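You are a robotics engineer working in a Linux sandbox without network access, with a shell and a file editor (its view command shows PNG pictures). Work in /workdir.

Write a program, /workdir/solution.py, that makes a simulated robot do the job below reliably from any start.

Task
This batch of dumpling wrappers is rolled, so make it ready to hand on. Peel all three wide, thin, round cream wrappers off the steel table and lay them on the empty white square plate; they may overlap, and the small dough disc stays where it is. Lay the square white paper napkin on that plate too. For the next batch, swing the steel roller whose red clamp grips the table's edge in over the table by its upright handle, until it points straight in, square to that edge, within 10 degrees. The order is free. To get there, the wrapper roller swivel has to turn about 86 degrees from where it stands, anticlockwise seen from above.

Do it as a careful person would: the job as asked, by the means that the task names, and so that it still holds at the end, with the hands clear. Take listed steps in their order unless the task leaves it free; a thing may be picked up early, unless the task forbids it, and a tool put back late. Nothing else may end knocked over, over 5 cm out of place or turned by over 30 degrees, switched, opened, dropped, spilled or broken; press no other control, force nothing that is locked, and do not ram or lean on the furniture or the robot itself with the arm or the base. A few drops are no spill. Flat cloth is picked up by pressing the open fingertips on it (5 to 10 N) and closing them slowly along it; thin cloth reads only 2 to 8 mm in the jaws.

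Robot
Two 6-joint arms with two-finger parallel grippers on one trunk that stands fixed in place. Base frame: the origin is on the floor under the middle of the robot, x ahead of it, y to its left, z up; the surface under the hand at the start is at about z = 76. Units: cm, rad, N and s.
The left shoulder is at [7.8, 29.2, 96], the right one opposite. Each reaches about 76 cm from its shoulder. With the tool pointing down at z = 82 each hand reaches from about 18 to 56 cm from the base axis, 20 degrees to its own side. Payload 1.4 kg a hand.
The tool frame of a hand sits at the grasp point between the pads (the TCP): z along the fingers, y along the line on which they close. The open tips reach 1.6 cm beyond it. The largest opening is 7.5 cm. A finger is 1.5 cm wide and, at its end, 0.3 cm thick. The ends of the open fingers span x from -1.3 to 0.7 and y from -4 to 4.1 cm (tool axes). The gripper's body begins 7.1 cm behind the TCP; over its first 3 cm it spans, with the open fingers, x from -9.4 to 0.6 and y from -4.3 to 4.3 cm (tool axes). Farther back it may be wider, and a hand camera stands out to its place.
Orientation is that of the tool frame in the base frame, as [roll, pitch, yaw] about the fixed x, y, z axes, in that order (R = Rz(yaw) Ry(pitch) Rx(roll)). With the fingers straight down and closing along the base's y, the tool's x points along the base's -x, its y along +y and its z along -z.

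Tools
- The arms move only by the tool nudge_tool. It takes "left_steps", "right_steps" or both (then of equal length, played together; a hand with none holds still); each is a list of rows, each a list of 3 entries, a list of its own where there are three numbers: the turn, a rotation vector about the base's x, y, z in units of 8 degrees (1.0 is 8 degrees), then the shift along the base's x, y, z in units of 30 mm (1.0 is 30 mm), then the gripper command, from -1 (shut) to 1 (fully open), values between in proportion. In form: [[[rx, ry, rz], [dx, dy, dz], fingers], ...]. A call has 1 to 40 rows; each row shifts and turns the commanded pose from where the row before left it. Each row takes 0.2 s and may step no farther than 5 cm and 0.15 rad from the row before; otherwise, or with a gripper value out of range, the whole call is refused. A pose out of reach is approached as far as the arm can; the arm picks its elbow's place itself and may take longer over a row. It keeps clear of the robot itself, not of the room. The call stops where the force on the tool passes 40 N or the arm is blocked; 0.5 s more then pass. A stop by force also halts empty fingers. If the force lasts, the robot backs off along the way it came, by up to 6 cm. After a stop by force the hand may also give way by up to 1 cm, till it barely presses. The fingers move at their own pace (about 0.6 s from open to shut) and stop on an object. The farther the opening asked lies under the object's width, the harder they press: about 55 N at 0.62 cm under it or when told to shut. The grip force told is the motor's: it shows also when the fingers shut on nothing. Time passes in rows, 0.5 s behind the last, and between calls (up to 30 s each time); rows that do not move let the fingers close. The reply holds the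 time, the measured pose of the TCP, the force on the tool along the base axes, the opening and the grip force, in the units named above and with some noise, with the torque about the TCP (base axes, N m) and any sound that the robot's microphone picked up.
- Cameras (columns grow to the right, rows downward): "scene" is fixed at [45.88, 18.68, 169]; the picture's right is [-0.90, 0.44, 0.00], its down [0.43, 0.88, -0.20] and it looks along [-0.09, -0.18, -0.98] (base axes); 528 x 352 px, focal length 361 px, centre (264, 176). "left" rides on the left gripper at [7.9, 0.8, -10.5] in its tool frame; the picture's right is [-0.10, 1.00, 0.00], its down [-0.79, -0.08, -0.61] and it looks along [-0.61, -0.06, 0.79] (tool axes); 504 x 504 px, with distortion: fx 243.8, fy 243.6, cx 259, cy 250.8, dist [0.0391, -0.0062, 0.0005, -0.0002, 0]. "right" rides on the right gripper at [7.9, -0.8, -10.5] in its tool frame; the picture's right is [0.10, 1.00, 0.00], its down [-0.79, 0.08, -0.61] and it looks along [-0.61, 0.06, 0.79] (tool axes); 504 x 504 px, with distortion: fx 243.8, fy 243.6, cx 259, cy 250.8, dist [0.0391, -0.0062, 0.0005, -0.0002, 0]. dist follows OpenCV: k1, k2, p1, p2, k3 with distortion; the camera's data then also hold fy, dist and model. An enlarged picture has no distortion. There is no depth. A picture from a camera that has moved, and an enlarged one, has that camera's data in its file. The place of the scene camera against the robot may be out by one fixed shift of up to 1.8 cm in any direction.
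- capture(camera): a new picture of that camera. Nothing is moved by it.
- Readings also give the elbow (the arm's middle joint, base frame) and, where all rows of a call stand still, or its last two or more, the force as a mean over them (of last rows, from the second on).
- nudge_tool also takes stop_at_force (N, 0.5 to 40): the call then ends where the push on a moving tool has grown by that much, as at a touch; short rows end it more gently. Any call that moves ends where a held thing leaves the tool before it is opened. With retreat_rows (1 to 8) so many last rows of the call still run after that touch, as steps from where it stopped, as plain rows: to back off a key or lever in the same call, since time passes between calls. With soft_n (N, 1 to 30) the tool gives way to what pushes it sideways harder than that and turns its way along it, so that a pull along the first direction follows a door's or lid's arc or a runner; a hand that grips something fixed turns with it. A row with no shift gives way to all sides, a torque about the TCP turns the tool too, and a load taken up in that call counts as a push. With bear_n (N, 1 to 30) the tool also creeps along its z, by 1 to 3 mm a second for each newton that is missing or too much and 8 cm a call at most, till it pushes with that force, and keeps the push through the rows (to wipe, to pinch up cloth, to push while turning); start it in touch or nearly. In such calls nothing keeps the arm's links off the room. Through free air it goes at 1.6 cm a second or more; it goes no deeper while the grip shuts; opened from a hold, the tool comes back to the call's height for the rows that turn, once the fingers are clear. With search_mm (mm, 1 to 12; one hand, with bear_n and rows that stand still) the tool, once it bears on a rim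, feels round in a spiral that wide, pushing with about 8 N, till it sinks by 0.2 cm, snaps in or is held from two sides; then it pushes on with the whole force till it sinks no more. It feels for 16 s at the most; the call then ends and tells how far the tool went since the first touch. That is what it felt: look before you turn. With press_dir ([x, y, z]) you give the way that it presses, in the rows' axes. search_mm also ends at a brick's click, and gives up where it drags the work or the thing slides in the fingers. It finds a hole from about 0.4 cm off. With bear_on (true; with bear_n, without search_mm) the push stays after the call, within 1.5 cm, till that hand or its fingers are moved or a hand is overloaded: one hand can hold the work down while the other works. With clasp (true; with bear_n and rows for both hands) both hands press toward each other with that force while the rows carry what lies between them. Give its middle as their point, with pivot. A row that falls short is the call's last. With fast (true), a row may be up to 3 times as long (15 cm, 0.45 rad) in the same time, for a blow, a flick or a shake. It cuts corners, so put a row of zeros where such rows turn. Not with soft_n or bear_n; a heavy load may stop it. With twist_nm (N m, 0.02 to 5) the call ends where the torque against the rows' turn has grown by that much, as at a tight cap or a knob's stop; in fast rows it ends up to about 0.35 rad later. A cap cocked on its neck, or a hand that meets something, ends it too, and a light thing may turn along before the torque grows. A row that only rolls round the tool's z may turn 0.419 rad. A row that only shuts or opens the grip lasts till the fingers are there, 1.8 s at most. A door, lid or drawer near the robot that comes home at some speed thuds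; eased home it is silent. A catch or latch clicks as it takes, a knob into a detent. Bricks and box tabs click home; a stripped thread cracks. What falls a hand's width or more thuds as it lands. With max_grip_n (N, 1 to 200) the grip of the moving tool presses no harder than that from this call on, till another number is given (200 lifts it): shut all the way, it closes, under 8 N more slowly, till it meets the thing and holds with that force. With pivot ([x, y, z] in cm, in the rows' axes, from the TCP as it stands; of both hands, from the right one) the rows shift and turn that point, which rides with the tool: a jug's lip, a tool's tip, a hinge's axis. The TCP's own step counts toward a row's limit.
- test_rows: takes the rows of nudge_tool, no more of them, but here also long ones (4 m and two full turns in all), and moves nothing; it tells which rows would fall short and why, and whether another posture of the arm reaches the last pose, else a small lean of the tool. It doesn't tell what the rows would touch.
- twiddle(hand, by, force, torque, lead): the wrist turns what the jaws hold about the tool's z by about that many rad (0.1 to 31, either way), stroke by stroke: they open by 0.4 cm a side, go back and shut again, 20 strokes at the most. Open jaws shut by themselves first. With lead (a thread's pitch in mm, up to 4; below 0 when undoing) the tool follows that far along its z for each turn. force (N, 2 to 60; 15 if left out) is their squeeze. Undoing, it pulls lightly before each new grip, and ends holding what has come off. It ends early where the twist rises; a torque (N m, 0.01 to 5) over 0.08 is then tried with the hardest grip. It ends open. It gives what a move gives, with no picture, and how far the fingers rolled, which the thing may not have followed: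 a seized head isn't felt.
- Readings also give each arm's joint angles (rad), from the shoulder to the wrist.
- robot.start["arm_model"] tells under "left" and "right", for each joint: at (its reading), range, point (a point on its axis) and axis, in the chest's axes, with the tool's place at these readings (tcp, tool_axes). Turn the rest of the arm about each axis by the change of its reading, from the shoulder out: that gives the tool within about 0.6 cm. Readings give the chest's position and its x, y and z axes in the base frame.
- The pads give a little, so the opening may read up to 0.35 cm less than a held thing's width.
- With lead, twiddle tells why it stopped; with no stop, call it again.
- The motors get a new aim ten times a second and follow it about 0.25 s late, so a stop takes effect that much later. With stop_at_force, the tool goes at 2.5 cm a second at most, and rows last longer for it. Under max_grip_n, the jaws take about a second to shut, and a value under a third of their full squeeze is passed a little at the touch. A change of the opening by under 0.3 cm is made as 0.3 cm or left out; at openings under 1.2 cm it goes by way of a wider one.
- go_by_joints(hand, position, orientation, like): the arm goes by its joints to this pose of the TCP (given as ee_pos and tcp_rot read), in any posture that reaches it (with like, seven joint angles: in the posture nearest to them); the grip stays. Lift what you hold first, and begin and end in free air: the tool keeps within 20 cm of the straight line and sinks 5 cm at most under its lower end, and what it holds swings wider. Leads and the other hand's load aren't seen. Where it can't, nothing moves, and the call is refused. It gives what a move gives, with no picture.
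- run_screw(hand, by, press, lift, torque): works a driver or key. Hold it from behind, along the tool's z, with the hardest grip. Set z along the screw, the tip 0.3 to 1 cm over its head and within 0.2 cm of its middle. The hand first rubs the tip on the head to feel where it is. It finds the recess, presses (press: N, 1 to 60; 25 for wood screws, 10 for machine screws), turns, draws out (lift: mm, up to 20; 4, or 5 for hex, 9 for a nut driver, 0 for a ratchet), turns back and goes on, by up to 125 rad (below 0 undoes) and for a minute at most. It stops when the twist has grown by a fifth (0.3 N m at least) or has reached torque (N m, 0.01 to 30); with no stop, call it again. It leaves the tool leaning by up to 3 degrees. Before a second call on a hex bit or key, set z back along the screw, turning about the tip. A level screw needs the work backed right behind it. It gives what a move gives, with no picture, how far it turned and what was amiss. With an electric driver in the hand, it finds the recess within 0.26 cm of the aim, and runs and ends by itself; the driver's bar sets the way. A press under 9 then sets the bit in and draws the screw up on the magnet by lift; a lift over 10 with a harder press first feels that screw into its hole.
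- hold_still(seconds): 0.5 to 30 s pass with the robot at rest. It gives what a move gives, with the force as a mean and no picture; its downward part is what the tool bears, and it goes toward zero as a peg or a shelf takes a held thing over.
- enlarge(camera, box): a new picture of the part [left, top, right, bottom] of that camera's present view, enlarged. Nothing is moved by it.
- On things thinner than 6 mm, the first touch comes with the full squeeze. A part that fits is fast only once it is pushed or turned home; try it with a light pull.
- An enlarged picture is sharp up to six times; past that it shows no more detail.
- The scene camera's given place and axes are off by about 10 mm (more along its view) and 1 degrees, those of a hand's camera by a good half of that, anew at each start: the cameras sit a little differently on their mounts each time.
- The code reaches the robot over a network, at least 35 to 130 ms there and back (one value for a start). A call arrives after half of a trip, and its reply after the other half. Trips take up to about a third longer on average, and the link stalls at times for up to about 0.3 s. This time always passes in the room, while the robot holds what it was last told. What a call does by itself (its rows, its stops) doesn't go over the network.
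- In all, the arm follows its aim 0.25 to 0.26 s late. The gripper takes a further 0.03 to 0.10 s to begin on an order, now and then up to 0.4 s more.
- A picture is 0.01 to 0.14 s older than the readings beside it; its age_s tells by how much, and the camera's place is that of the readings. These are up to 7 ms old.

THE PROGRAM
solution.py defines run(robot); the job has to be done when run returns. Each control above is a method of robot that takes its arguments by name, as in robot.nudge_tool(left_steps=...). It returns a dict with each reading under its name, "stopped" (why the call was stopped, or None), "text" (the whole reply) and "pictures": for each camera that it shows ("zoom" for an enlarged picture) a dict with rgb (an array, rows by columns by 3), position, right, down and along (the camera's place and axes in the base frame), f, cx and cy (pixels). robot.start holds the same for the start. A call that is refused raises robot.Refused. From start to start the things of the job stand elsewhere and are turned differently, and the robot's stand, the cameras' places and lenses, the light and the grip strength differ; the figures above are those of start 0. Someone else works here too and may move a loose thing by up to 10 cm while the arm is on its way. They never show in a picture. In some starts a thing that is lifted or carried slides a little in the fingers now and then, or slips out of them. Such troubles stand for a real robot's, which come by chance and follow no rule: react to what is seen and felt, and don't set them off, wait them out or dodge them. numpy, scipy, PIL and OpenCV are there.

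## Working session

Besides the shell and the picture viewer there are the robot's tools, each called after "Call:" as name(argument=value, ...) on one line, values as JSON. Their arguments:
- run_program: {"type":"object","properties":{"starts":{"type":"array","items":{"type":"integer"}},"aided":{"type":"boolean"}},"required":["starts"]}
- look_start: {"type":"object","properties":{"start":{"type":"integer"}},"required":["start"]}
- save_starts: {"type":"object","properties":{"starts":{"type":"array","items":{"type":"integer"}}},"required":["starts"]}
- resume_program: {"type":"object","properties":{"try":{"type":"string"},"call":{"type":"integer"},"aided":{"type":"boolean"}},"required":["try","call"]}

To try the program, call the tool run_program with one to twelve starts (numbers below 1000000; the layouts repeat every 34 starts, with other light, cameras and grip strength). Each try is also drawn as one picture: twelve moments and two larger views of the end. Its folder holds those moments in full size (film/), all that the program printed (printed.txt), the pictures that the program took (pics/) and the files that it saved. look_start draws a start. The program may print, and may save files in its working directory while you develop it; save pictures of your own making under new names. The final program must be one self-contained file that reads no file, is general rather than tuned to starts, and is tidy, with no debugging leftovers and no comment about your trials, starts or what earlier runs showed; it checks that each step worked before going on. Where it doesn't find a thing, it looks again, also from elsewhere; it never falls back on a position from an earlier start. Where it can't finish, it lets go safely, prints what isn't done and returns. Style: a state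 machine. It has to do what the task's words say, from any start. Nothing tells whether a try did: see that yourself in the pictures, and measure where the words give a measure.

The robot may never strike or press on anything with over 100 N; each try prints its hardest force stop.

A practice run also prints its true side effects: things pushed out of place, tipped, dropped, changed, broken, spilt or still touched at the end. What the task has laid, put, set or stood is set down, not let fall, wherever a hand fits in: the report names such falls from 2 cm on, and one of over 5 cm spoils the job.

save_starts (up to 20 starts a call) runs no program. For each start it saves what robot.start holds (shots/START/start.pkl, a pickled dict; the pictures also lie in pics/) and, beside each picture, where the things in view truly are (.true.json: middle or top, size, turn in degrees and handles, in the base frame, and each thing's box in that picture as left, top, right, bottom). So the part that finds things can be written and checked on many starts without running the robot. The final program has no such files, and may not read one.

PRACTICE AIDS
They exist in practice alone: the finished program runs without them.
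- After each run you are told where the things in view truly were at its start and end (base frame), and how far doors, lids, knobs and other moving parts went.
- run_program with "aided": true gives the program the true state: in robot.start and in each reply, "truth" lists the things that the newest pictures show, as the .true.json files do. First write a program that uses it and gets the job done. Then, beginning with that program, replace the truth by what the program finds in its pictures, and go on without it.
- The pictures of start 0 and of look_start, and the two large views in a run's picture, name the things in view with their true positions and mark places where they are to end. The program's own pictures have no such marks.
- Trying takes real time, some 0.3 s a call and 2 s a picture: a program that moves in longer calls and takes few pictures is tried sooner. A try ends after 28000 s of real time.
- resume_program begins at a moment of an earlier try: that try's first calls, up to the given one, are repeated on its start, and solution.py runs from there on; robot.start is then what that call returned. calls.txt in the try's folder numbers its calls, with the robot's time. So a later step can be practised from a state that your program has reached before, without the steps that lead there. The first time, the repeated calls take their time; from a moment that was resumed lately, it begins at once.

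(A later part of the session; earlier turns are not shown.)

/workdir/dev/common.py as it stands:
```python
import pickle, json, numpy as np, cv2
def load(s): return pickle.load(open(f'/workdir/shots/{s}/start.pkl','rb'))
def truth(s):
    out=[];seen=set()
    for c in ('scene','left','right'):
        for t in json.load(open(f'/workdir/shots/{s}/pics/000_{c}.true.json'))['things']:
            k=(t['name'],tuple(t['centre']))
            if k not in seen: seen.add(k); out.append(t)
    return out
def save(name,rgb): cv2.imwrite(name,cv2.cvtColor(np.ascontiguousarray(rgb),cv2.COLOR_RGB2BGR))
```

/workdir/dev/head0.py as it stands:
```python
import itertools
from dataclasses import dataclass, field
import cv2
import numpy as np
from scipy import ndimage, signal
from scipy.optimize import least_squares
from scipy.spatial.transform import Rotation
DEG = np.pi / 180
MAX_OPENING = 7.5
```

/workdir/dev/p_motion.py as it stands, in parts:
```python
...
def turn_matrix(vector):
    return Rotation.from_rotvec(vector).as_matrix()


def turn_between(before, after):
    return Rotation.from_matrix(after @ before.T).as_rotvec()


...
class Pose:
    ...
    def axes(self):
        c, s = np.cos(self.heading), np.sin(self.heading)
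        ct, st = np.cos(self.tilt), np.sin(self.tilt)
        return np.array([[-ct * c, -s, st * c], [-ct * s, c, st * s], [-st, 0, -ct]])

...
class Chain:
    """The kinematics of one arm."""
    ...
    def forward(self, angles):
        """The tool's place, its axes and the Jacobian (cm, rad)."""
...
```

View /workdir/dev/v.png

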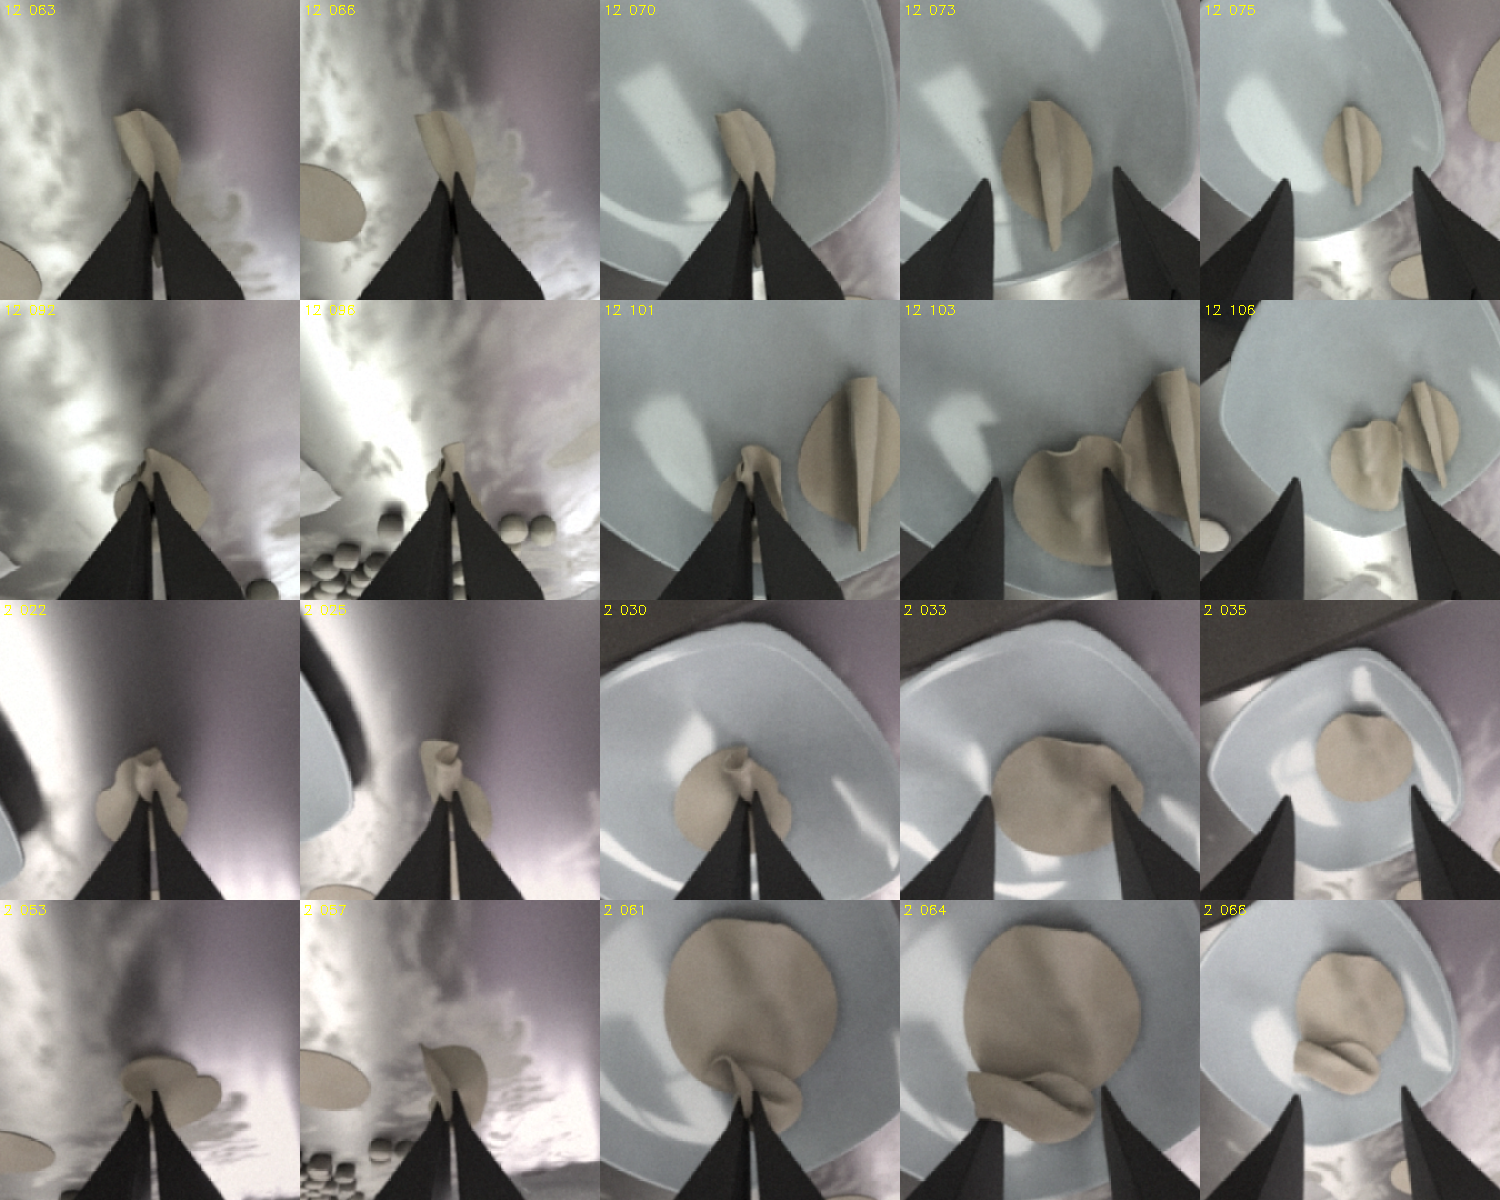

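```bash
cd /workdir/dev
cat vis0.py vis1.py t8.py; cat t5.py t9.py
```

```text
import numpy as np, cv2
def project(pic,P):
    v=np.asarray(P,float)-pic['position']
    d=v@pic['along']; dd=np.where(d>1,d,1); x=v@pic['right']/dd; y=v@pic['down']/dd
    r2=x*x+y*y; ok=(d>1)&(r2<2.6)
    if 'dist' in pic:
        k1,k2,p1,p2,k3=pic['dist']; g=1+r2*(k1+r2*(k2+r2*k3))
        x,y=x*g+2*p1*x*y+p2*(r2+2*x*x),y*g+p1*(r2+2*y*y)+2*p2*x*y
    return np.stack([np.where(ok,pic['cx']+pic['f']*x,-99),np.where(ok,pic['cy']+pic.get('fy',pic['f'])*y,-99)],-1)
def top_view(pic,z,x0,x1,y0,y1,res):
    X,Y=np.meshgrid(np.arange(x0,x1,1/res),np.arange(y0,y1,1/res),indexing='ij')
    uv=project(pic,np.stack([X,Y,np.full_like(X,z)],-1)).astype(np.float32)
    return cv2.remap(pic['rgb'],uv[...,0],uv[...,1],cv2.INTER_LINEAR)
import numpy as np, cv2
from scipy import ndimage, signal
from vis0 import project
HAND_OUTLINE=np.array([(0,504),(0,350),(170,205),(205,205),(208,330),(305,330),(305,203),(345,203),(504,350),(504,504)])
def smooth(a,s): return cv2.GaussianBlur(a,(0,0),s)
class Top:
    def __init__(s,pic,z,centre,half,res):
        s.pic,s.z,s.res=pic,z,res
        s.origin=np.array(centre[:2],float)-half
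        n=int(2*half*res); g=np.arange(n)/res
        X,Y=np.meshgrid(s.origin[0]+g,s.origin[1]+g,indexing='ij')
        uv=project(pic,np.stack([X,Y,np.full_like(X,z)],-1)).astype(np.float32)
        free=np.zeros(pic['rgb'].shape[:2],np.uint8); free[3:-3,3:-3]=1
        if 'dist' in pic: cv2.fillPoly(free,[HAND_OUTLINE],0)
        v=np.stack([X,Y,np.full_like(X,z)],-1)-pic['position']; dist=np.linalg.norm(v,axis=-1)
        s.detail=pic['f']/dist*(-v[...,2]/dist)
        s.valid=(cv2.remap(free,uv[...,0],uv[...,1],cv2.INTER_NEAREST)>0)&(s.detail>1.6)
        src=smooth(pic['rgb'].astype(np.float32),0.7)
        s.rgb=cv2.remap(src,uv[...,0],uv[...,1],cv2.INTER_CUBIC,borderMode=cv2.BORDER_REPLICATE)
        r,g,b=np.moveaxis(np.log(np.clip(s.rgb,0,255)+25),-1,0)
        s.chan=np.stack([(r+g+b)/3,(r+g)/2-b,g-(r+b)/2],-1)
        sm=smooth(s.chan,max(0.8,0.14*res))
        gx,gy=np.gradient(sm,1/res,axis=(0,1))
        ok=s.valid&(s.rgb.min(-1)<250)
        lev=np.percentile(np.hypot(gx,gy)[ok],30,axis=0) if ok.sum()>50 else np.ones(3)
        s.lev=lev=np.maximum(lev,[0.01,0.004,0.004])
        s.grad=(gx+1j*gy)/lev*[1,1,0.7]*s.valid[...,None]
        T=(np.abs(s.grad)**2).sum(-1)
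        s.power=np.sqrt(T)
        s.field=(s.grad**2).sum(-1)/(T+KNEE**2)
    def index(s,p): return (np.asarray(p)[...,:2]-s.origin)*s.res
    def at(s,a,p):
        i=s.index(p); return ndimage.map_coordinates(a,[i[...,0],i[...,1]],order=1,cval=0)
    def match(s,outline):
        t=np.roll(outline,-1,0)-np.roll(outline,1,0); n=t[:,1]-1j*t[:,0]; n=(n/np.abs(n))**2
        h=int(np.abs(outline).max()*s.res)+4; k=np.zeros((2*h+1,2*h+1),complex)
        i=np.round(outline*s.res).astype(int)+h
        np.add.at(k,(i[:,0],i[:,1]),np.conj(n)/len(n))
        k=ndimage.gaussian_filter(k,0.2*s.res)
        return signal.fftconvolve(s.field,k[::-1,::-1],'same').real
    def peaks(s,m,n,apart):
        top=(m==ndimage.maximum_filter(m,int(apart*s.res)*2+1))&(m>0.05)&s.valid
        i=np.argwhere(top); i=i[np.argsort(-m[top])[:n]]
        return i
    def trace(s,centre,radii,slack):
        n=len(radii); a=np.arange(n)*2*np.pi/n; u=np.stack([np.cos(a),np.sin(a)],-1)
        base=u*radii[:,None]; t=np.roll(base,-1,0)-np.roll(base,1,0); nn=t[:,1]-1j*t[:,0]; nn/=np.abs(nn)
        off=np.arange(-slack,slack+1e-6,0.1)
        P=centre+base[:,None]+u[:,None]*off[None,:,None]
        f=s.at(s.field,P)*np.conj(nn**2)[:,None]
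        e=f.real*(1+0.1*np.log1p(s.at(s.power,P)))
        m=len(off); cost=0.06*(np.arange(m)[:,None]-np.arange(m)[None])**2
        best=np.zeros(m); back=[]
        for k in range(2*n):
            c=best[None]-cost; b=c.argmax(1); best=c[np.arange(m),b]+e[k%n]; back.append(b)
        j=best.argmax(); path=np.zeros(n,int)
        for k in range(2*n-1,n//2-1,-1):
            if k<n+n//2: path[k%n]=j
            j=back[k][j]
        k=np.arange(n)
        return P[k,path],f.real[k,path],s.at(s.valid.astype(float),P[k,path])>0.99
KNEE=6
ANG=np.arange(72)*2*np.pi/72
U=np.stack([np.cos(ANG),np.sin(ANG)],-1)
def radii(half,power,turn=0):
    return half/(np.abs(np.cos(ANG-turn))**power+np.abs(np.sin(ANG-turn))**power)**(1/power)
def outline(half,power,turn=0):
    a=np.arange(240)*2*np.pi/240
    r=half/(np.abs(np.cos(a))**power+np.abs(np.sin(a))**power)**(1/power)
    P=np.stack([r*np.cos(a+turn),r*np.sin(a+turn)],-1)
    return P
def find(top,half,power,n=6,scales=(0.9,1,1.1),slack=0.8):
    turns=[0] if power==2 else np.radians(np.arange(0,90,10))
    var=[(k,t) for k in scales for t in turns]
    M=np.array([top.match(outline(half*k,power,t)) for k,t in var]); m=M.max(0); out=[]
    for i in top.peaks(m,n,half*0.6):
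        k,t=var[M[:,i[0],i[1]].argmax()]; c=top.origin+i/top.res
        P,e,ok=top.trace(c,radii(half*k,power,t),slack)
        if ok.mean()<0.5: continue
        inner=c+(P-c)[None]*np.linspace(0.1,0.8,8)[:,None,None]
        iv=top.at(top.valid.astype(float),inner)>0.99
        ci=np.stack([top.at(top.chan[...,j],inner)[iv] for j in range(3)],-1)
        d=(P-c)/np.linalg.norm(P-c,axis=1)[:,None]
        step=np.stack([(top.at(top.chan[...,j],P-0.6*d)-top.at(top.chan[...,j],P+0.6*d))[ok] for j in range(3)],-1)
        out.append(dict(c=P.mean(0),P=P,ok=ok,m=m[i[0],i[1]],edge=e[ok].mean(),low=np.percentile(e[ok],25),seen=ok.mean(),k=k,t=t,
            rough=np.mean(np.abs(top.at(top.field,inner))[iv]),col=np.median(ci,0),sd=ci.std(0),step=np.median(step,0),area=cv2.contourArea(P.astype(np.float32))))
    return out
from common import *; from vis1 import *; from kin import *
from scipy.optimize import least_squares
import itertools,time
def marks(pic):
    h=pic['position'][2]-76; a=pic['along'][:2]/np.linalg.norm(pic['along'][:2])
    top=Top(pic,76,pic['position'][:2]+a*h*0.6,min(36,h*1.2),6)
    Y=top.chan[...,0]; hp=smooth(Y,1.0)-smooth(Y,9); hp/=np.sqrt(smooth(hp*hp,12))+0.012
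    im=np.clip(128+45*hp,0,255).astype(np.uint8)
    mask=cv2.erode((top.valid&(top.detail>2.5)).astype(np.uint8),np.ones((13,13)))
    kp=cv2.SIFT_create(1200,contrastThreshold=0.02).detect(im,mask)
    kp=list({k.pt:cv2.KeyPoint(*k.pt,max(k.size,5),0) for k in kp}.values())
    kp,des=cv2.SIFT_create().compute(im,kp)
    return np.array([top.origin+np.array(k.pt[::-1])/top.res for k in kp]),des,im
def pair(a,b):
    d=np.linalg.norm(a[1][:,None].astype(np.float32)-b[1][None],axis=-1) if 0 else np.sqrt(np.maximum((a[1]**2).sum(1)[:,None]+(b[1]**2).sum(1)[None]-2*a[1]@b[1].T,0))
    d[np.linalg.norm(a[0][:,None]-b[0][None],axis=-1)>9]=1e4
    j=d.argmin(1); s=np.sort(d,1); ok=(s[:,0]<0.8*s[:,1])&(s[:,0]<300)&(d.argmin(0)[j]==np.arange(len(j)))
    p,q=a[0][ok],b[0][j[ok]]
    if len(p)<8: return None
    H,m=cv2.findHomography(p,q,cv2.RANSAC,0.3)
    if H is None or m.sum()<8: return None
    return p[m[:,0]>0],q[m[:,0]>0]
for s in (20,23,2,27,31,12):
    D=pickle.load(open(f'../runs/005_start{s}/log.pkl','rb')); V=[]
    for e in D['log']:
        if 'pic' not in e: last=e['r']
        elif e['cam']=='left' and e['tag'] not in('shut','handle'): V.append((e['pic'],np.array(last['left_ee_pos']),Rot.from_euler('xyz',last['left_tcp_rot']).as_matrix()))
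    t=time.time(); M=[marks(v[0]) for v in V]
    if s==20: cv2.imwrite('v.png',np.hstack([cv2.resize(M[i][2],(400,400)) for i in (1,2,4,7)]))
    for use in ([0,1,2],range(len(V))):
        prs=[(i,j,pair(M[i],M[j])) for i,j in itertools.combinations(use,2)]; prs=[p for p in prs if p[2]]
        def land(x,i,P):
            pic,p,Rt=V[i]; c=pic['position']; Q=Rot.from_rotvec(Rt@x[:3]).as_matrix(); cc=p+Q@(c-p)+Rt@x[3:6]
            r=(np.c_[P,np.full(len(P),76)]-c)@Q.T; return (cc+r*((76-cc[2])/r[:,2])[:,None])[:,:2]
        f=lambda x:np.concatenate([(land(x,i,p)-land(x,j,q)).ravel()/np.sqrt(max(len(p),15)/15) for i,j,(p,q) in prs]+[x[:3]/0.1,x[3:]/0.5])
        o=least_squares(f,np.zeros(6),loss='soft_l1',f_scale=0.5)
        print(s,[len(p[2][0]) for p in prs],'%.2f'%o.fun.std(),np.degrees(o.x[:3]).round(1),o.x[3:].round(1),round(time.time()-t,1))
from common import *; from vis1 import *; from mont import mont
import glob,time
R=[]
for s in (20,23,2,27,31,12):
    D=pickle.load(open(f'../runs/005_start{s}/log.pkl','rb')); T=truth(s)
    for n,e in enumerate([e for e in D['log'] if 'pic' in e]):
        if e['tag'] in('shut','handle'): continue
        pic=e['pic']
        top=Top(pic,76.1,(45,20),48,5)
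        for name,key,half,power in (('W','dumpling',4.07,2),('N','napkin',4.8,12)):
            tr=np.array([t['centre'][:2] for t in T if key in t['name']])
            for f in find(top,half,power,n=8):
                d=np.linalg.norm(tr-f['c'],axis=1); f.update(name=name,s=s,n=n,tag=e['tag'],d=d.min(),true=tr[d.argmin()],pic=pic); R.append(f)
pickle.dump(R,open('t5.pkl','wb'))
import matplotlib; matplotlib.use('Agg'); import matplotlib.pyplot as plt
fig,ax=plt.subplots(2,3,figsize=(15,9))
for i,name in enumerate('WN'):
    for f in R:
        if f['name']!=name: continue
        c='r' if f['d']>6 else 'g' if f['d']<4 else 'b'
        ax[i,0].plot(f['edge'],f['rough'],c+'.'); ax[i,1].plot(f['edge'],f['step'][1],c+'.'); ax[i,2].plot(f['low'],f['sd'][0],c+'.')
plt.tight_layout();plt.savefig('v.png',dpi=90)
from common import *; from vis1 import *; from mont import mont
R=pickle.load(open('t5.pkl','rb'))
F=[f for f in R if f['name']=='N' and f['step'][1]<0.04 and f['rough']<0.17 and f['sd'][0]<0.06]
F.sort(key=lambda f:-f['edge']); out=[]
for f in F[:54]:
    top=Top(f['pic'],76.1,f['c'],9,9); im=np.clip(top.rgb,0,255).astype(np.uint8)[...,::-1].copy()
    for p in top.index(f['P'])[::2]: cv2.circle(im,(int(p[1]),int(p[0])),0,(0,255,0) if f['d']<6.5 else (0,0,255),-1)
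    out.append(('%d.%d %.2f %.2f %.3f'%(f['s'],f['n'],f['edge'],f['rough'],f['sd'][0]),im))
mont(out,'v.png',9,170)
```

```bash
cd /workdir/dev; cat t7.py | head -40; df -h /workdir | tail -1; python3 - <<'EOF'
import pickle,json
D=pickle.load(open('../runs/005_start20/log.pkl','rb'))
print([(e['tag'],e.get('cam')) for e in D['log']][:14]); e=[e for e in D['log'] if e.get('cam')=='left'][1]; print(e.keys(), e['r'].keys() if 'r' in e else '')
print({k:v for k,v in e['pic'].items() if k!='rgb'})
T=json.load(open('../shots/20/pics/000_left.true.json'))['things']
for t in T[:12]: print(json.dumps(t)[:420])
print(D['start']['arm_model']['left'])
EOF
grep -E "^pressed|^level" ../runs/008_start{31,12,2}/out.txt | cut -c20-110
```

```text
from common import *; from vis1 import *; from kin import *
from scipy.optimize import least_squares
R=pickle.load(open('t5.pkl','rb'))
for s in (20,23,2,27,31,12):
    D=pickle.load(open(f'../runs/005_start{s}/log.pkl','rb')); P=[]
    for e in D['log']:
        if 'pic' in e: keys=list(e['r']); e['r']=last; P.append(e)
        else: last=e['r']
    if s==20: print(keys)
    K=Kin(D['start'],'left')
    obs=[]
    for f in R:
        if f['s']==s and f['name']=='W' and P[f['n']]['cam']=='left' and f['edge']>0.7 and f['step'][1]>0.04 and f['d']<8 and f['seen']>0.7:
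            e=P[f['n']]; pic=e['pic']; pts=np.c_[f['P'][f['ok']][::4],np.full(len(f['P'][f['ok']][::4]),76.1)]
            obs.append((f['n'],pic['position'],pts-pic['position'],f['true'],np.array(e['r']['left_ee_pos']),Rot.from_euler('xyz',e['r']['left_tcp_rot']).as_matrix(),np.array(e['r']['left_joint angles'])[[0,1,3,4,5,6]]))
    def res(x,mode,obs):
        out=[]
        for n,c,rays,tr,p,Rt,q in obs:
            if mode=='tool':
                Q=Rot.from_rotvec(Rt@x[:3]).as_matrix(); cc=p+Q@(c-p)+Rt@x[3:6]
            else:
                p0,R0,_,_=K.fk(q); p1,R1,_,_=K.fk(q+x[:6]); Q=R1@R0.T; cc=p+(p1-p0)+Q@(c-p)+Rt@x[6:9]
            r=rays@Q.T; X=cc+r*((76.1-cc[2])/r[:,2])[:,None]
            out.append(np.linalg.norm(X[:,:2]-tr,axis=1)-4.08)
        pri=np.r_[x[:3]/0.1,x[3:]/2] if mode=='tool' else np.r_[x[:6]/0.05,x[6:]/0.5]
        return np.concatenate(out+[pri*0.3])
    r0=res(np.zeros(6),'tool',obs)
    o=least_squares(res,np.zeros(6),args=('tool',obs)); o2=least_squares(res,np.zeros(9),args=('joint',obs))
    print(s,len(obs),'rms0 %.2f tool %.2f'%(r0.std(),o.fun.std()),np.degrees(o.x[:3]).round(1),o.x[3:].round(1),'joint %.2f'%o2.fun.std(),np.degrees(o2.x[:6]).round(1),o2.x[6:].round(1))
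    for n in sorted(set(b[0] for b in obs)):
        ob=[b for b in obs if b[0]==n]
        if len(ob)>=2 and s in(20,31):
            o=least_squares(res,np.zeros(6),args=('tool',ob)); print('     ',n,len(ob),'%.2f'%o.fun.std(),np.degrees(o.x[:3]).round(1),o.x[3:].round(1))
/dev/vda        252G  1.8G   80G   3% /
[('', None), ('', None), ('', None), ('', None), ('scene', 'scene'), ('zoom', 'zoom'), ('', None), ('survey', 'left'), ('', None), ('survey', 'left'), ('', None), ('survey', 'left'), ('', None), ('close finished dumpling wrapper', 'left')]
dict_keys(['tag', 'cam', 'pic', 'r']) dict_keys(['stopped', 'taken', 'truth'])
{'position': array([ 32.25,  35.3 , 110.17]), 'right': array([-0.0812,  0.9962,  0.0308]), 'down': array([0.5324, 0.0172, 0.8463]), 'along': array([ 0.8425,  0.0851, -0.5318]), 'f': 243.8, 'cx': 259.0, 'cy': 250.8, 'fy': 243.6, 'dist': array([ 0.0391, -0.0062,  0.0005, -0.0002,  0.    ]), 'model': 'radial', 'age_s': 0.048}
{"name": "finished dumpling wrapper", "centre": [59.0, 26.0, 76.1], "corners": [[62.9, 25.5, 76.1], [59.5, 30.0, 76.1], [55.0, 26.5, 76.1], [59.1, 21.9, 76.1]], "top_z": 76.1, "own_corners": [[56.2, 28.9, 76.1], [56.2, 23.3, 76.1], [61.9, 23.0, 76.1], [61.8, 28.7, 76.1]], "lies_open": 1.0}
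{"name": "plate of wrappers", "centre": [48.4, 10.8, 77.0], "size": [18.8, 18.8, 2.0], "yaw": 6.0, "tilt": 0, "foot_top_z": [76.0, 78.0], "box": [268, 220, 381, 300]}
{"name": "finished dumpling wrapper", "centre": [47.0, 26.0, 76.1], "corners": [[51.0, 26.0, 76.1], [47.0, 30.1, 76.1], [42.8, 26.0, 76.1], [47.6, 21.9, 76.1]], "top_z": 76.1, "own_corners": [[44.1, 28.9, 76.1], [44.2, 23.2, 76.1], [50.0, 23.0, 76.1], [49.9, 28.9, 76.1]], "lies_open": 1.0, "box": [386, 232, 441, 269]}
{"name": "finished dumpling wrapper", "centre": [65.0, 14.0, 76.1], "corners": [[68.8, 12.4, 76.1], [67.0, 17.5, 76.1], [61.5, 16.1, 76.1], [62.9, 10.4, 76.1]], "top_z": 76.1, "own_corners": [[62.2, 17.0, 76.1], [61.9, 11.1, 76.1], [68.1, 11.5, 76.1], [68.0, 16.8, 76.1]], "lies_open": 1.0, "box": [309, 301, 339, 323]}
{"name": "paper napkin", "centre": [65.0, -3.0, 76.1], "corners": [[70.5, -6.9, 76.0], [68.7, 2.4, 76.1], [58.9, 0.5, 76.0], [60.9, -8.7, 76.0]], "top_z": 76.4, "own_corners": [[58.9, 0.5, 76.0], [60.9, -8.7, 76.0], [70.5, -6.9, 76.0], [68.7, 2.4, 76.1]], "lies_open": 1.0, "box": [225, 294, 276, 325]}
{"name": "wrapper roller swivel", "centre": [37.6, -17.1, 78.1], "moves": "turns", "axis": [0.0, 0.0, 1.0], "pivot": [37.6, -16.6, 76.0], "now": 0.0, "shut_open": [0.0, 360.0], "box": [128, 208, 159, 228]}
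{"name": "wrapper roller", "centre": [39.0, -30.6, 78.0], "moves": "turns", "axis": [0.11, -0.99, 0.0], "pivot": [37.6, -16.6, 78.0], "now": 0.0, "shut_open": [0.0, 360.0], "box": [0, 206, 136, 244]}
{"name": "wrapper roller handle", "centre": [40.8, -43.0, 81.7], "handles": [[40.4, -43.7, 82.2]], "moves": "turns", "axis": [-0.99, -0.11, 0.0], "pivot": [37.8, -18.6, 78.0], "now": -0.0, "shut_open": [0.0, 30.0], "box": [0, 216, 139, 244]}
{"name": "dough disc", "centre": [45.0, -9.0, 76.5], "corners": [[46.9, -10.0, 76.5], [45.5, -6.9, 76.5], [43.1, -7.9, 76.4], [44.0, -10.9, 76.5]], "top_z": 76.9, "box": [202, 237, 223, 256]}
{'at': [0.8142, 0.38991, 0.0, 1.33779, 1.42942, 1.57813, 0.81071], 'range': [[-2.58309, 3.01942], [-1.53589, 2.05949], [0.0, 0.0], [0.03491, 3.05433], [-1.53589, 1.53589], [0.03491, 3.10669], [-2.05949, 2.05949]], 'point': [[6.0, 30.0, -4.09], [7.37, 28.54, 0.0], [7.37, 28.54, 0.0], [14.26, 21.25, 24.42], [31.51, 2.97, 26.52], [34.15, 0.18, 19.06], [31.42, 3.11, 15.59]], 'axis': [[0.0, 0.0, -1.0], [0.7272, 0.6864, 0.0], [0.0, 0.0, 0.0], [0.7272, 0.6864, 0.0], [0.7272, 0.6864, 0.0], [0.6864, -0.7271, -0.0154], [0.0052, -0.0162, 0.9999]], 'slides': [False, False, False, False, False, False, False], 'tcp': [26.95, 3.34, 2.52], 'tool_axes': [[-1.0, 0.0035, 0.0053], [0.0036, 0.9999, 0.0162], [-0.0052, 0.0162, -0.9999]]}
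/out.txt:pressed 11.2 [46.83 37.8  77.62] tilt 2.1 roll 0.21 Fz 6.8 w 4.0 0.0
/out.txt:level 20.9 [46.81 37.71 77.59] tilt 2.0 roll 1.01 Fz 6.6 w 4.0 0.1
/out.txt:pressed 54.4 [57.72 35.25 77.77] tilt 10.6 roll 1.95 Fz 8.7 w 6.99 0.1
/out.txt:level 60.8 [57.71 35.24 77.74] tilt 10.5 roll 2.74 Fz 8.7 w 6.99 0.1
/out.txt:pressed 95.6 [64.3  22.99 78.17] tilt 26.2 roll 1.73 Fz 9.3 w 4.03 0.1
/out.txt:level 101.8 [64.34 23.   78.17] tilt 26.0 roll 1.06 Fz 10.2 w 4.03 0.1
/out.txt:pressed 134.2 [66.58  6.06 78.93] tilt 39.8 roll 0.91 Fz 9.5 w 4.01 0.0
/out.txt:level 140.5 [66.52  6.1  78.48] tilt 39.5 roll 0.56 Fz 8.9 w 4.01 0.1
/out.txt:pressed 9.4 [42.08 31.   77.7 ] tilt 2.3 roll -0.21 Fz 8.7 w 5.98 0.1
/out.txt:level 17.9 [42.05 30.99 77.62] tilt 2.2 roll -1.52 Fz 8.0 w 5.98 0.1
/out.txt:pressed 50.9 [53.86 31.01 77.66] tilt 1.7 roll -1.41 Fz 6.1 w 5.98 0.0
/out.txt:level 56.4 [53.87 31.02 77.61] tilt 1.5 roll -1.92 Fz 8.7 w 5.98 0.0
/out.txt:pressed 84.0 [58.23 18.8  77.81] tilt 14.1 roll -1.92 Fz 10.1 w 5.01 0.3
/out.txt:level 89.5 [58.16 18.79 77.82] tilt 14.0 roll -2.03 Fz 8.3 w 4.99 0.0
/out.txt:pressed 118.7 [58.93  1.75 77.98] tilt 29.6 roll -1.47 Fz 8.5 w 6.0 0.0
/out.txt:level 124.4 [59.1   1.67 78.01] tilt 30.1 roll -1.57 Fz 8.8 w 6.0 0.0
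out.txt:pressed 9.7 [52.07 30.97 77.65] tilt 2.4 roll -0.21 Fz 7.8 w 5.98 0.0
out.txt:level 19.0 [52.03 30.97 77.63] tilt 2.0 roll -1.18 Fz 8.0 w 5.98 0.1
out.txt:pressed 54.3 [62.84 29.85 77.65] tilt 21.6 roll -0.94 Fz 8.7 w 4.99 0.0
out.txt:level 59.9 [62.9  29.87 77.53] tilt 21.7 roll 1.20 Fz 10.4 w 4.99 0.2
out.txt:pressed 94.0 [70.73 18.65 77.46] tilt 41.7 roll 1.27 Fz 8.0 w 6.54 0.1
out.txt:level 99.6 [70.95 18.56 77.45] tilt 42.3 roll 1.25 Fz 7.6 w 6.54 0.0
```

```bash
cd /workdir/dev; python3 t7.py | grep -v '^ '
```

```text
['stopped', 'taken', 'truth']
20 14 rms0 1.69 tool 0.22 [ 1.  -6.7 -2.3] [ 0.4 -0.4  0.3] joint 0.23 [-0.1 -0.4 -1.3 -5.1 -1.   2.4] [ 3.2 -0.   0.9]
23 6 rms0 1.05 tool 0.22 [-1.8 -3.3  1.6] [0.2 0.6 0.7] joint 0.16 [ 1.2  1.4 -1.1 -2.3  1.6 -0.5] [1.1 0.9 0.2]
2 14 rms0 0.92 tool 0.12 [-1.3 -0.7 -3.3] [0.2 0.1 0.6] joint 0.12 [-0.   0.1  0.4 -1.1  1.3  3.2] [ 0.4 -0.1  0.4]
27 6 rms0 0.45 tool 0.15 [ 0.3 -1.3  1.7] [0.8 0.1 0.3] joint 0.13 [ 0.9 -0.1  1.  -1.7 -0.2 -1.2] [ 0.8  0.6 -0.1]
31 13 rms0 1.58 tool 0.26 [ 1.3  4.2 -0.9] [ 0.3 -0.2 -0.6] joint 0.20 [-1.   2.5 -2.3  5.1 -1.5 -0.2] [-1.7 -0.5 -1.2]
12 12 rms0 0.99 tool 0.18 [-2.8  1.9 -0.5] [-0.9  0.1  0.1] joint 0.16 [ 0.1  1.4 -0.9  1.8  2.6  0.6] [-1.6 -0.6 -0.4]
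```

```bash
cd /workdir/dev; cat > t10.py <<'EOF'
from common import *; from vis1 import *; from kin import *
from scipy.optimize import least_squares
R=pickle.load(open('t5.pkl','rb'))
for s in (20,2,31,12):
    D=pickle.load(open(f'../runs/005_start{s}/log.pkl','rb')); P=[]
    for e in D['log']:
        if 'pic' in e: e['r']=last; P.append(e)
        else: last=e['r']
    K=Kin(D['start'],'left'); obs=[]
    for f in R:
        if f['s']==s and f['name']=='W' and P[f['n']]['cam']=='left' and f['edge']>0.7 and f['step'][1]>0.04 and f['d']<8 and f['seen']>0.7:
            e=P[f['n']]; pic=e['pic']; pts=np.c_[f['P'][f['ok']][::4],np.full(len(f['P'][f['ok']][::4]),76.1)]
            obs.append((f['n'],pic['position'],pts-pic['position'],f['true'],np.array(e['r']['left_ee_pos']),Rot.from_euler('xyz',e['r']['left_tcp_rot']).as_matrix(),np.array(e['r']['left_joint angles'])[[0,1,3,4,5,6]]))
    def res(x,mode):
        out=[]
        for n,c,rays,tr,p,Rt,q in obs:
            p0,R0,_,_=K.fk(q); p1,R1,_,_=K.fk(q+x[:6]); Q=R1@R0.T; cc=p+(p1-p0)+Q@(c-p)
            h=np.arctan2(p[1]-30,p[0]-6); Z=Rot.from_rotvec([0,0,h]).as_matrix()
            if mode=='tool': cc=cc+Rt@x[6:9]
            if mode=='base': cc=cc+x[6:9]
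            if mode=='radial': cc=cc+Z@x[6:9]
            if mode=='horiz': cc=cc-(p1-p0)*[1,1,0]+Rt@x[6:9]
            if mode=='all': cc=cc-(p1-p0)+Rt@x[6:9]
            Q=Rot.from_rotvec(Rt@x[9:12]).as_matrix()@Q; cc=cc+Rt@x[12:15]
            r=rays@Q.T; X=cc+r*((76.1-cc[2])/r[:,2])[:,None]
            out.append(np.linalg.norm(X[:,:2]-tr,axis=1)-4.08)
        return np.concatenate(out+[0.15*np.r_[x[:6]/0.08,x[6:9]/2,x[9:12]/0.008,x[12:]/0.3]])
    for m in ('none','tool','base','radial','horiz','all'):
        o=least_squares(res,np.zeros(15),args=(m,)); print(s,m,'%.3f'%o.fun.std(),np.degrees(o.x[:6]).round(1),o.x[6:9].round(1),np.degrees(o.x[9:12]).round(1),o.x[12:].round(1))
EOF
python3 t10.py
```

```text
20 none 0.211 [-0.1 -0.6 -1.1 -4.  -1.   2.4] [-0.  0. -0.] [-0.1 -1.3  0. ] [ 3.  -0.   1.2]
20 tool 0.182 [-0.  -0.7 -1.3 -5.2 -0.9  2.4] [3.3 0.  1.1] [ 0.  -0.1  0. ] [0.1 0.  0. ]
20 base 0.110 [-0.1  1.4 -1.4 -4.5 -0.7  2.6] [-2.3  0.2  0.6] [-0.  -0.5  0. ] [ 0.4 -0.1 -0.5]
20 radial 0.193 [ 0.5 -0.7 -1.3 -4.2 -0.7  2.8] [-1.2  0.3 -1. ] [ 0.  -0.9 -0.1] [1.8 0.  0.6]
20 horiz 0.194 [-0.8 -1.7  3.5 -5.8 -1.2  1.6] [ 1.  -0.4  0.5] [ 0.  -3.1 -0.1] [ 0. -0.  0.]
20 all 0.193 [-2.4 -2.2 -2.2 -2.2 -2.1  0.4] [ 0.4 -0.2  0.2] [0.  0.  0.2] [ 0. -0.  0.]
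2 none 0.120 [-0.   0.1  0.4 -1.   1.2  3.2] [ 0.  0. -0.] [-0.  -0.1  0. ] [ 0.4 -0.   0.4]
2 tool 0.119 [-0.   0.   0.4 -1.   1.3  3.2] [ 0.4 -0.   0.4] [-0.  -0.1 -0. ] [ 0. -0.  0.]
2 base 0.114 [-0.1  0.3  1.9 -2.3  1.3  3.3] [-0.2 -0.2  0.9] [-0.   0.  -0.1] [0.  0.1 0.3]
2 radial 0.111 [ 0.3 -0.   2.1 -2.6  1.3  3.5] [-0.6  0.2  0.5] [-0.   0.1 -0. ] [-0.2  0.   0.2]
2 horiz 0.113 [ 0.8  0.3  0.5 -1.9  1.5  3.9] [-0.   0.1  0.2] [-0.1  0.5 -0. ] [-0.  0.  0.]
2 all 0.120 [ 0.2 -0.2 -0.2 -0.2  1.4  3.4] [0.2 0.1 0.6] [-0. -0. -0.] [0. 0. 0.]
31 none 0.191 [-1.1  2.9 -3.5  6.1 -1.8 -0.1] [-0.  0. -0.] [-0.2  0.2  0.2] [-1.7 -0.5 -1.1]
31 tool 0.175 [-1.2  2.7 -1.4  4.4 -1.5 -0.4] [-1.8 -0.7 -1.7] [-0.  -0.1 -0. ] [-0. -0. -0.]
31 base 0.116 [-0.7  0.8 -3.3  6.3 -1.8 -0.4] [ 1.6  0.2 -1.3] [-0.  -0.4  0.1] [ 0.5 -0.2 -0.2]
31 radial 0.181 [-1.6  2.8 -5.7  8.1 -1.6 -0.8] [ 0.8 -1.  -0.5] [-0.   0.  -0.1] [-0.8 -0.  -0.6]
31 horiz 0.203 [-0.9  3.4 -3.2  2.7 -1.8 -0.1] [-0.3 -0.  -1.9] [0.  1.7 0.1] [-0. -0. -0.]
31 all 0.249 [ 0.8  1.3  1.3  1.3 -1.3  1.8] [ 0.2 -0.3 -0.6] [-0.2  0.1  0.2] [ 0. -0. -0.]
12 none 0.153 [ 0.   1.5 -1.   1.5  2.5  0.8] [0. 0. 0.] [-0.1  0.5  0.3] [-1.5 -0.5 -0.5]
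12 tool 0.140 [-0.1  1.7 -0.1  1.   2.6  0.6] [-1.7 -0.7 -0.9] [-0.  -0.   0.1] [-0. -0. -0.]
12 base 0.116 [-0.   0.8 -0.8  1.5  2.4  0.8] [ 1.  -0.4 -0.5] [-0.1  0.1  0.1] [-0.4 -0.2 -0.1]
12 radial 0.151 [-0.   1.4 -1.   1.4  2.7  0.5] [ 0.  -0.6 -0.1] [-0.   0.5  0. ] [-1.4 -0.1 -0.5]
12 horiz 0.137 [ 0.2  2.5 -2.3  0.9  2.7  0.7] [-1.2  0.1 -0.7] [-0.  1. -0.] [-0.  0. -0.]
12 all 0.171 [0.9 0.7 0.7 0.7 3.1 1.6] [-0.9 -0.   0.2] [-0.1  0.   0.1] [-0. -0.  0.]
```

```bash
cd /workdir/dev
cp p_motion.py p_motion_v1.py
cat head0.py p_motion.py > /tmp/m.py; cat >> /tmp/m.py <<'EOF'
import sys; sys.path.insert(0,'/workdir/dev')
from common import load
for s in (0,20,31):
  st=load(s)
  for side in ('left','right'):
    c=Chain(st,side); out=[]
    for e in np.arange(0.0,0.85,0.1):
        q=c.rest.copy(); q[2]=e
        # wrist pitch point distance from shoulder pitch point
        T=turn_matrix(c.axes[2]*(e-c.rest[2])); w=T@(c.points[3]-c.points[2])+c.points[2]
        out.append(round(np.linalg.norm(w-c.points[1]),2))
    q=np.array(st[side+'_joint angles'])[c.JOINTS]; print(s,side,out,(c.forward(q)[0]-st[side+'_ee_pos']).round(2),st[side+'_ee_pos'])
import pickle
D=pickle.load(open('/workdir/runs/005_start20/log.pkl','rb')); c=Chain(D['start'],'left')
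for e in D['log']:
    if 'pic' not in e and e['hand']=='left':
        r=e['r']; q=np.array(r['left_joint angles'])[c.JOINTS]; p,R,_=c.forward(q); print((p-r['left_ee_pos']).round(2),(turn_between(Rotation.from_euler('xyz',r['left_tcp_rot']).as_matrix(),R)/DEG).round(1),q[2], (np.array(r['left_ee_pos'])-e['cp']).round(1))
EOF
python3 /tmp/m.py
```

```text
0 left [np.float64(51.26), np.float64(51.5), np.float64(51.62), np.float64(51.61), np.float64(51.47), np.float64(51.2), np.float64(50.8), np.float64(50.27), np.float64(49.62)] [ 0.02  0.04 -0.03] [36.39, 14.26, 93.59]
0 right [np.float64(51.25), np.float64(51.49), np.float64(51.61), np.float64(51.6), np.float64(51.46), np.float64(51.19), np.float64(50.79), np.float64(50.26), np.float64(49.61)] [-0.01  0.04  0.  ] [39.31, -22.95, 93.71]
20 left [np.float64(51.25), np.float64(51.49), np.float64(51.61), np.float64(51.6), np.float64(51.46), np.float64(51.19), np.float64(50.79), np.float64(50.26), np.float64(49.61)] [-0.04 -0.02  0.  ] [26.94, 3.33, 98.53]
20 right [np.float64(51.25), np.float64(51.49), np.float64(51.61), np.float64(51.59), np.float64(51.45), np.float64(51.18), np.float64(50.78), np.float64(50.26), np.float64(49.61)] [-0.03 -0.03 -0.  ] [31.71, -23.38, 101.38]
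31 left [np.float64(51.25), np.float64(51.5), np.float64(51.61), np.float64(51.6), np.float64(51.46), np.float64(51.19), np.float64(50.79), np.float64(50.26), np.float64(49.61)] [ 0.02  0.01 -0.01] [30.84, 12.99, 97.8]
31 right [np.float64(51.26), np.float64(51.51), np.float64(51.62), np.float64(51.61), np.float64(51.47), np.float64(51.2), np.float64(50.8), np.float64(50.27), np.float64(49.62)] [-0.   -0.    0.03] [36.06, -15.78, 93.73]
[0.01 0.   0.01] [0. 0. 0.] 1.339 [ 0.  0. -0.]
[ 0.02  0.01 -0.02] [0.1 0.  0.1] 2.018 [ 0.   0.1 -0. ]
[-0.01 -0.04 -0.02] [ 0.   0.1 -0. ] 1.316 [-0.1 -0.1  0. ]
[-0.02 -0.    0.03] [-0.  0. -0.] 1.319 [-0.2 -0.1  0. ]
[-0.04 -0.    0.  ] [0.  0.1 0.1] 1.306 [-0.2  0.1  0.1]
[-0.04 -0.04 -0.01] [-0.   0.1 -0. ] 0.81 [ 0.2 -0.3  0.6]
[ 0.02 -0.02  0.07] [-0.1 -0.1 -0. ] 0.635 [ 0.1 -0.2  0.5]
[-0.03 -0.    0.02] [ 0.   0.  -0.1] 1.07 [-0.4 -0.  -0.6]
[-0.01 -0.01  0.05] [-0.  0. -0.] 0.754 [-0.1  0.   0.3]
[-0.04 -0.07  0.01] [-0.  0. -0.] 0.733 [-0.  -0.   0.1]
[-0.01  0.01  0.  ] [0.  0.1 0.1] 0.309 [-0.4  0.2 -5.9]
[-0.   -0.03 -0.  ] [-0.   0.1 -0.1] 2.246 [ 0.2  0.1 -5.6]
```

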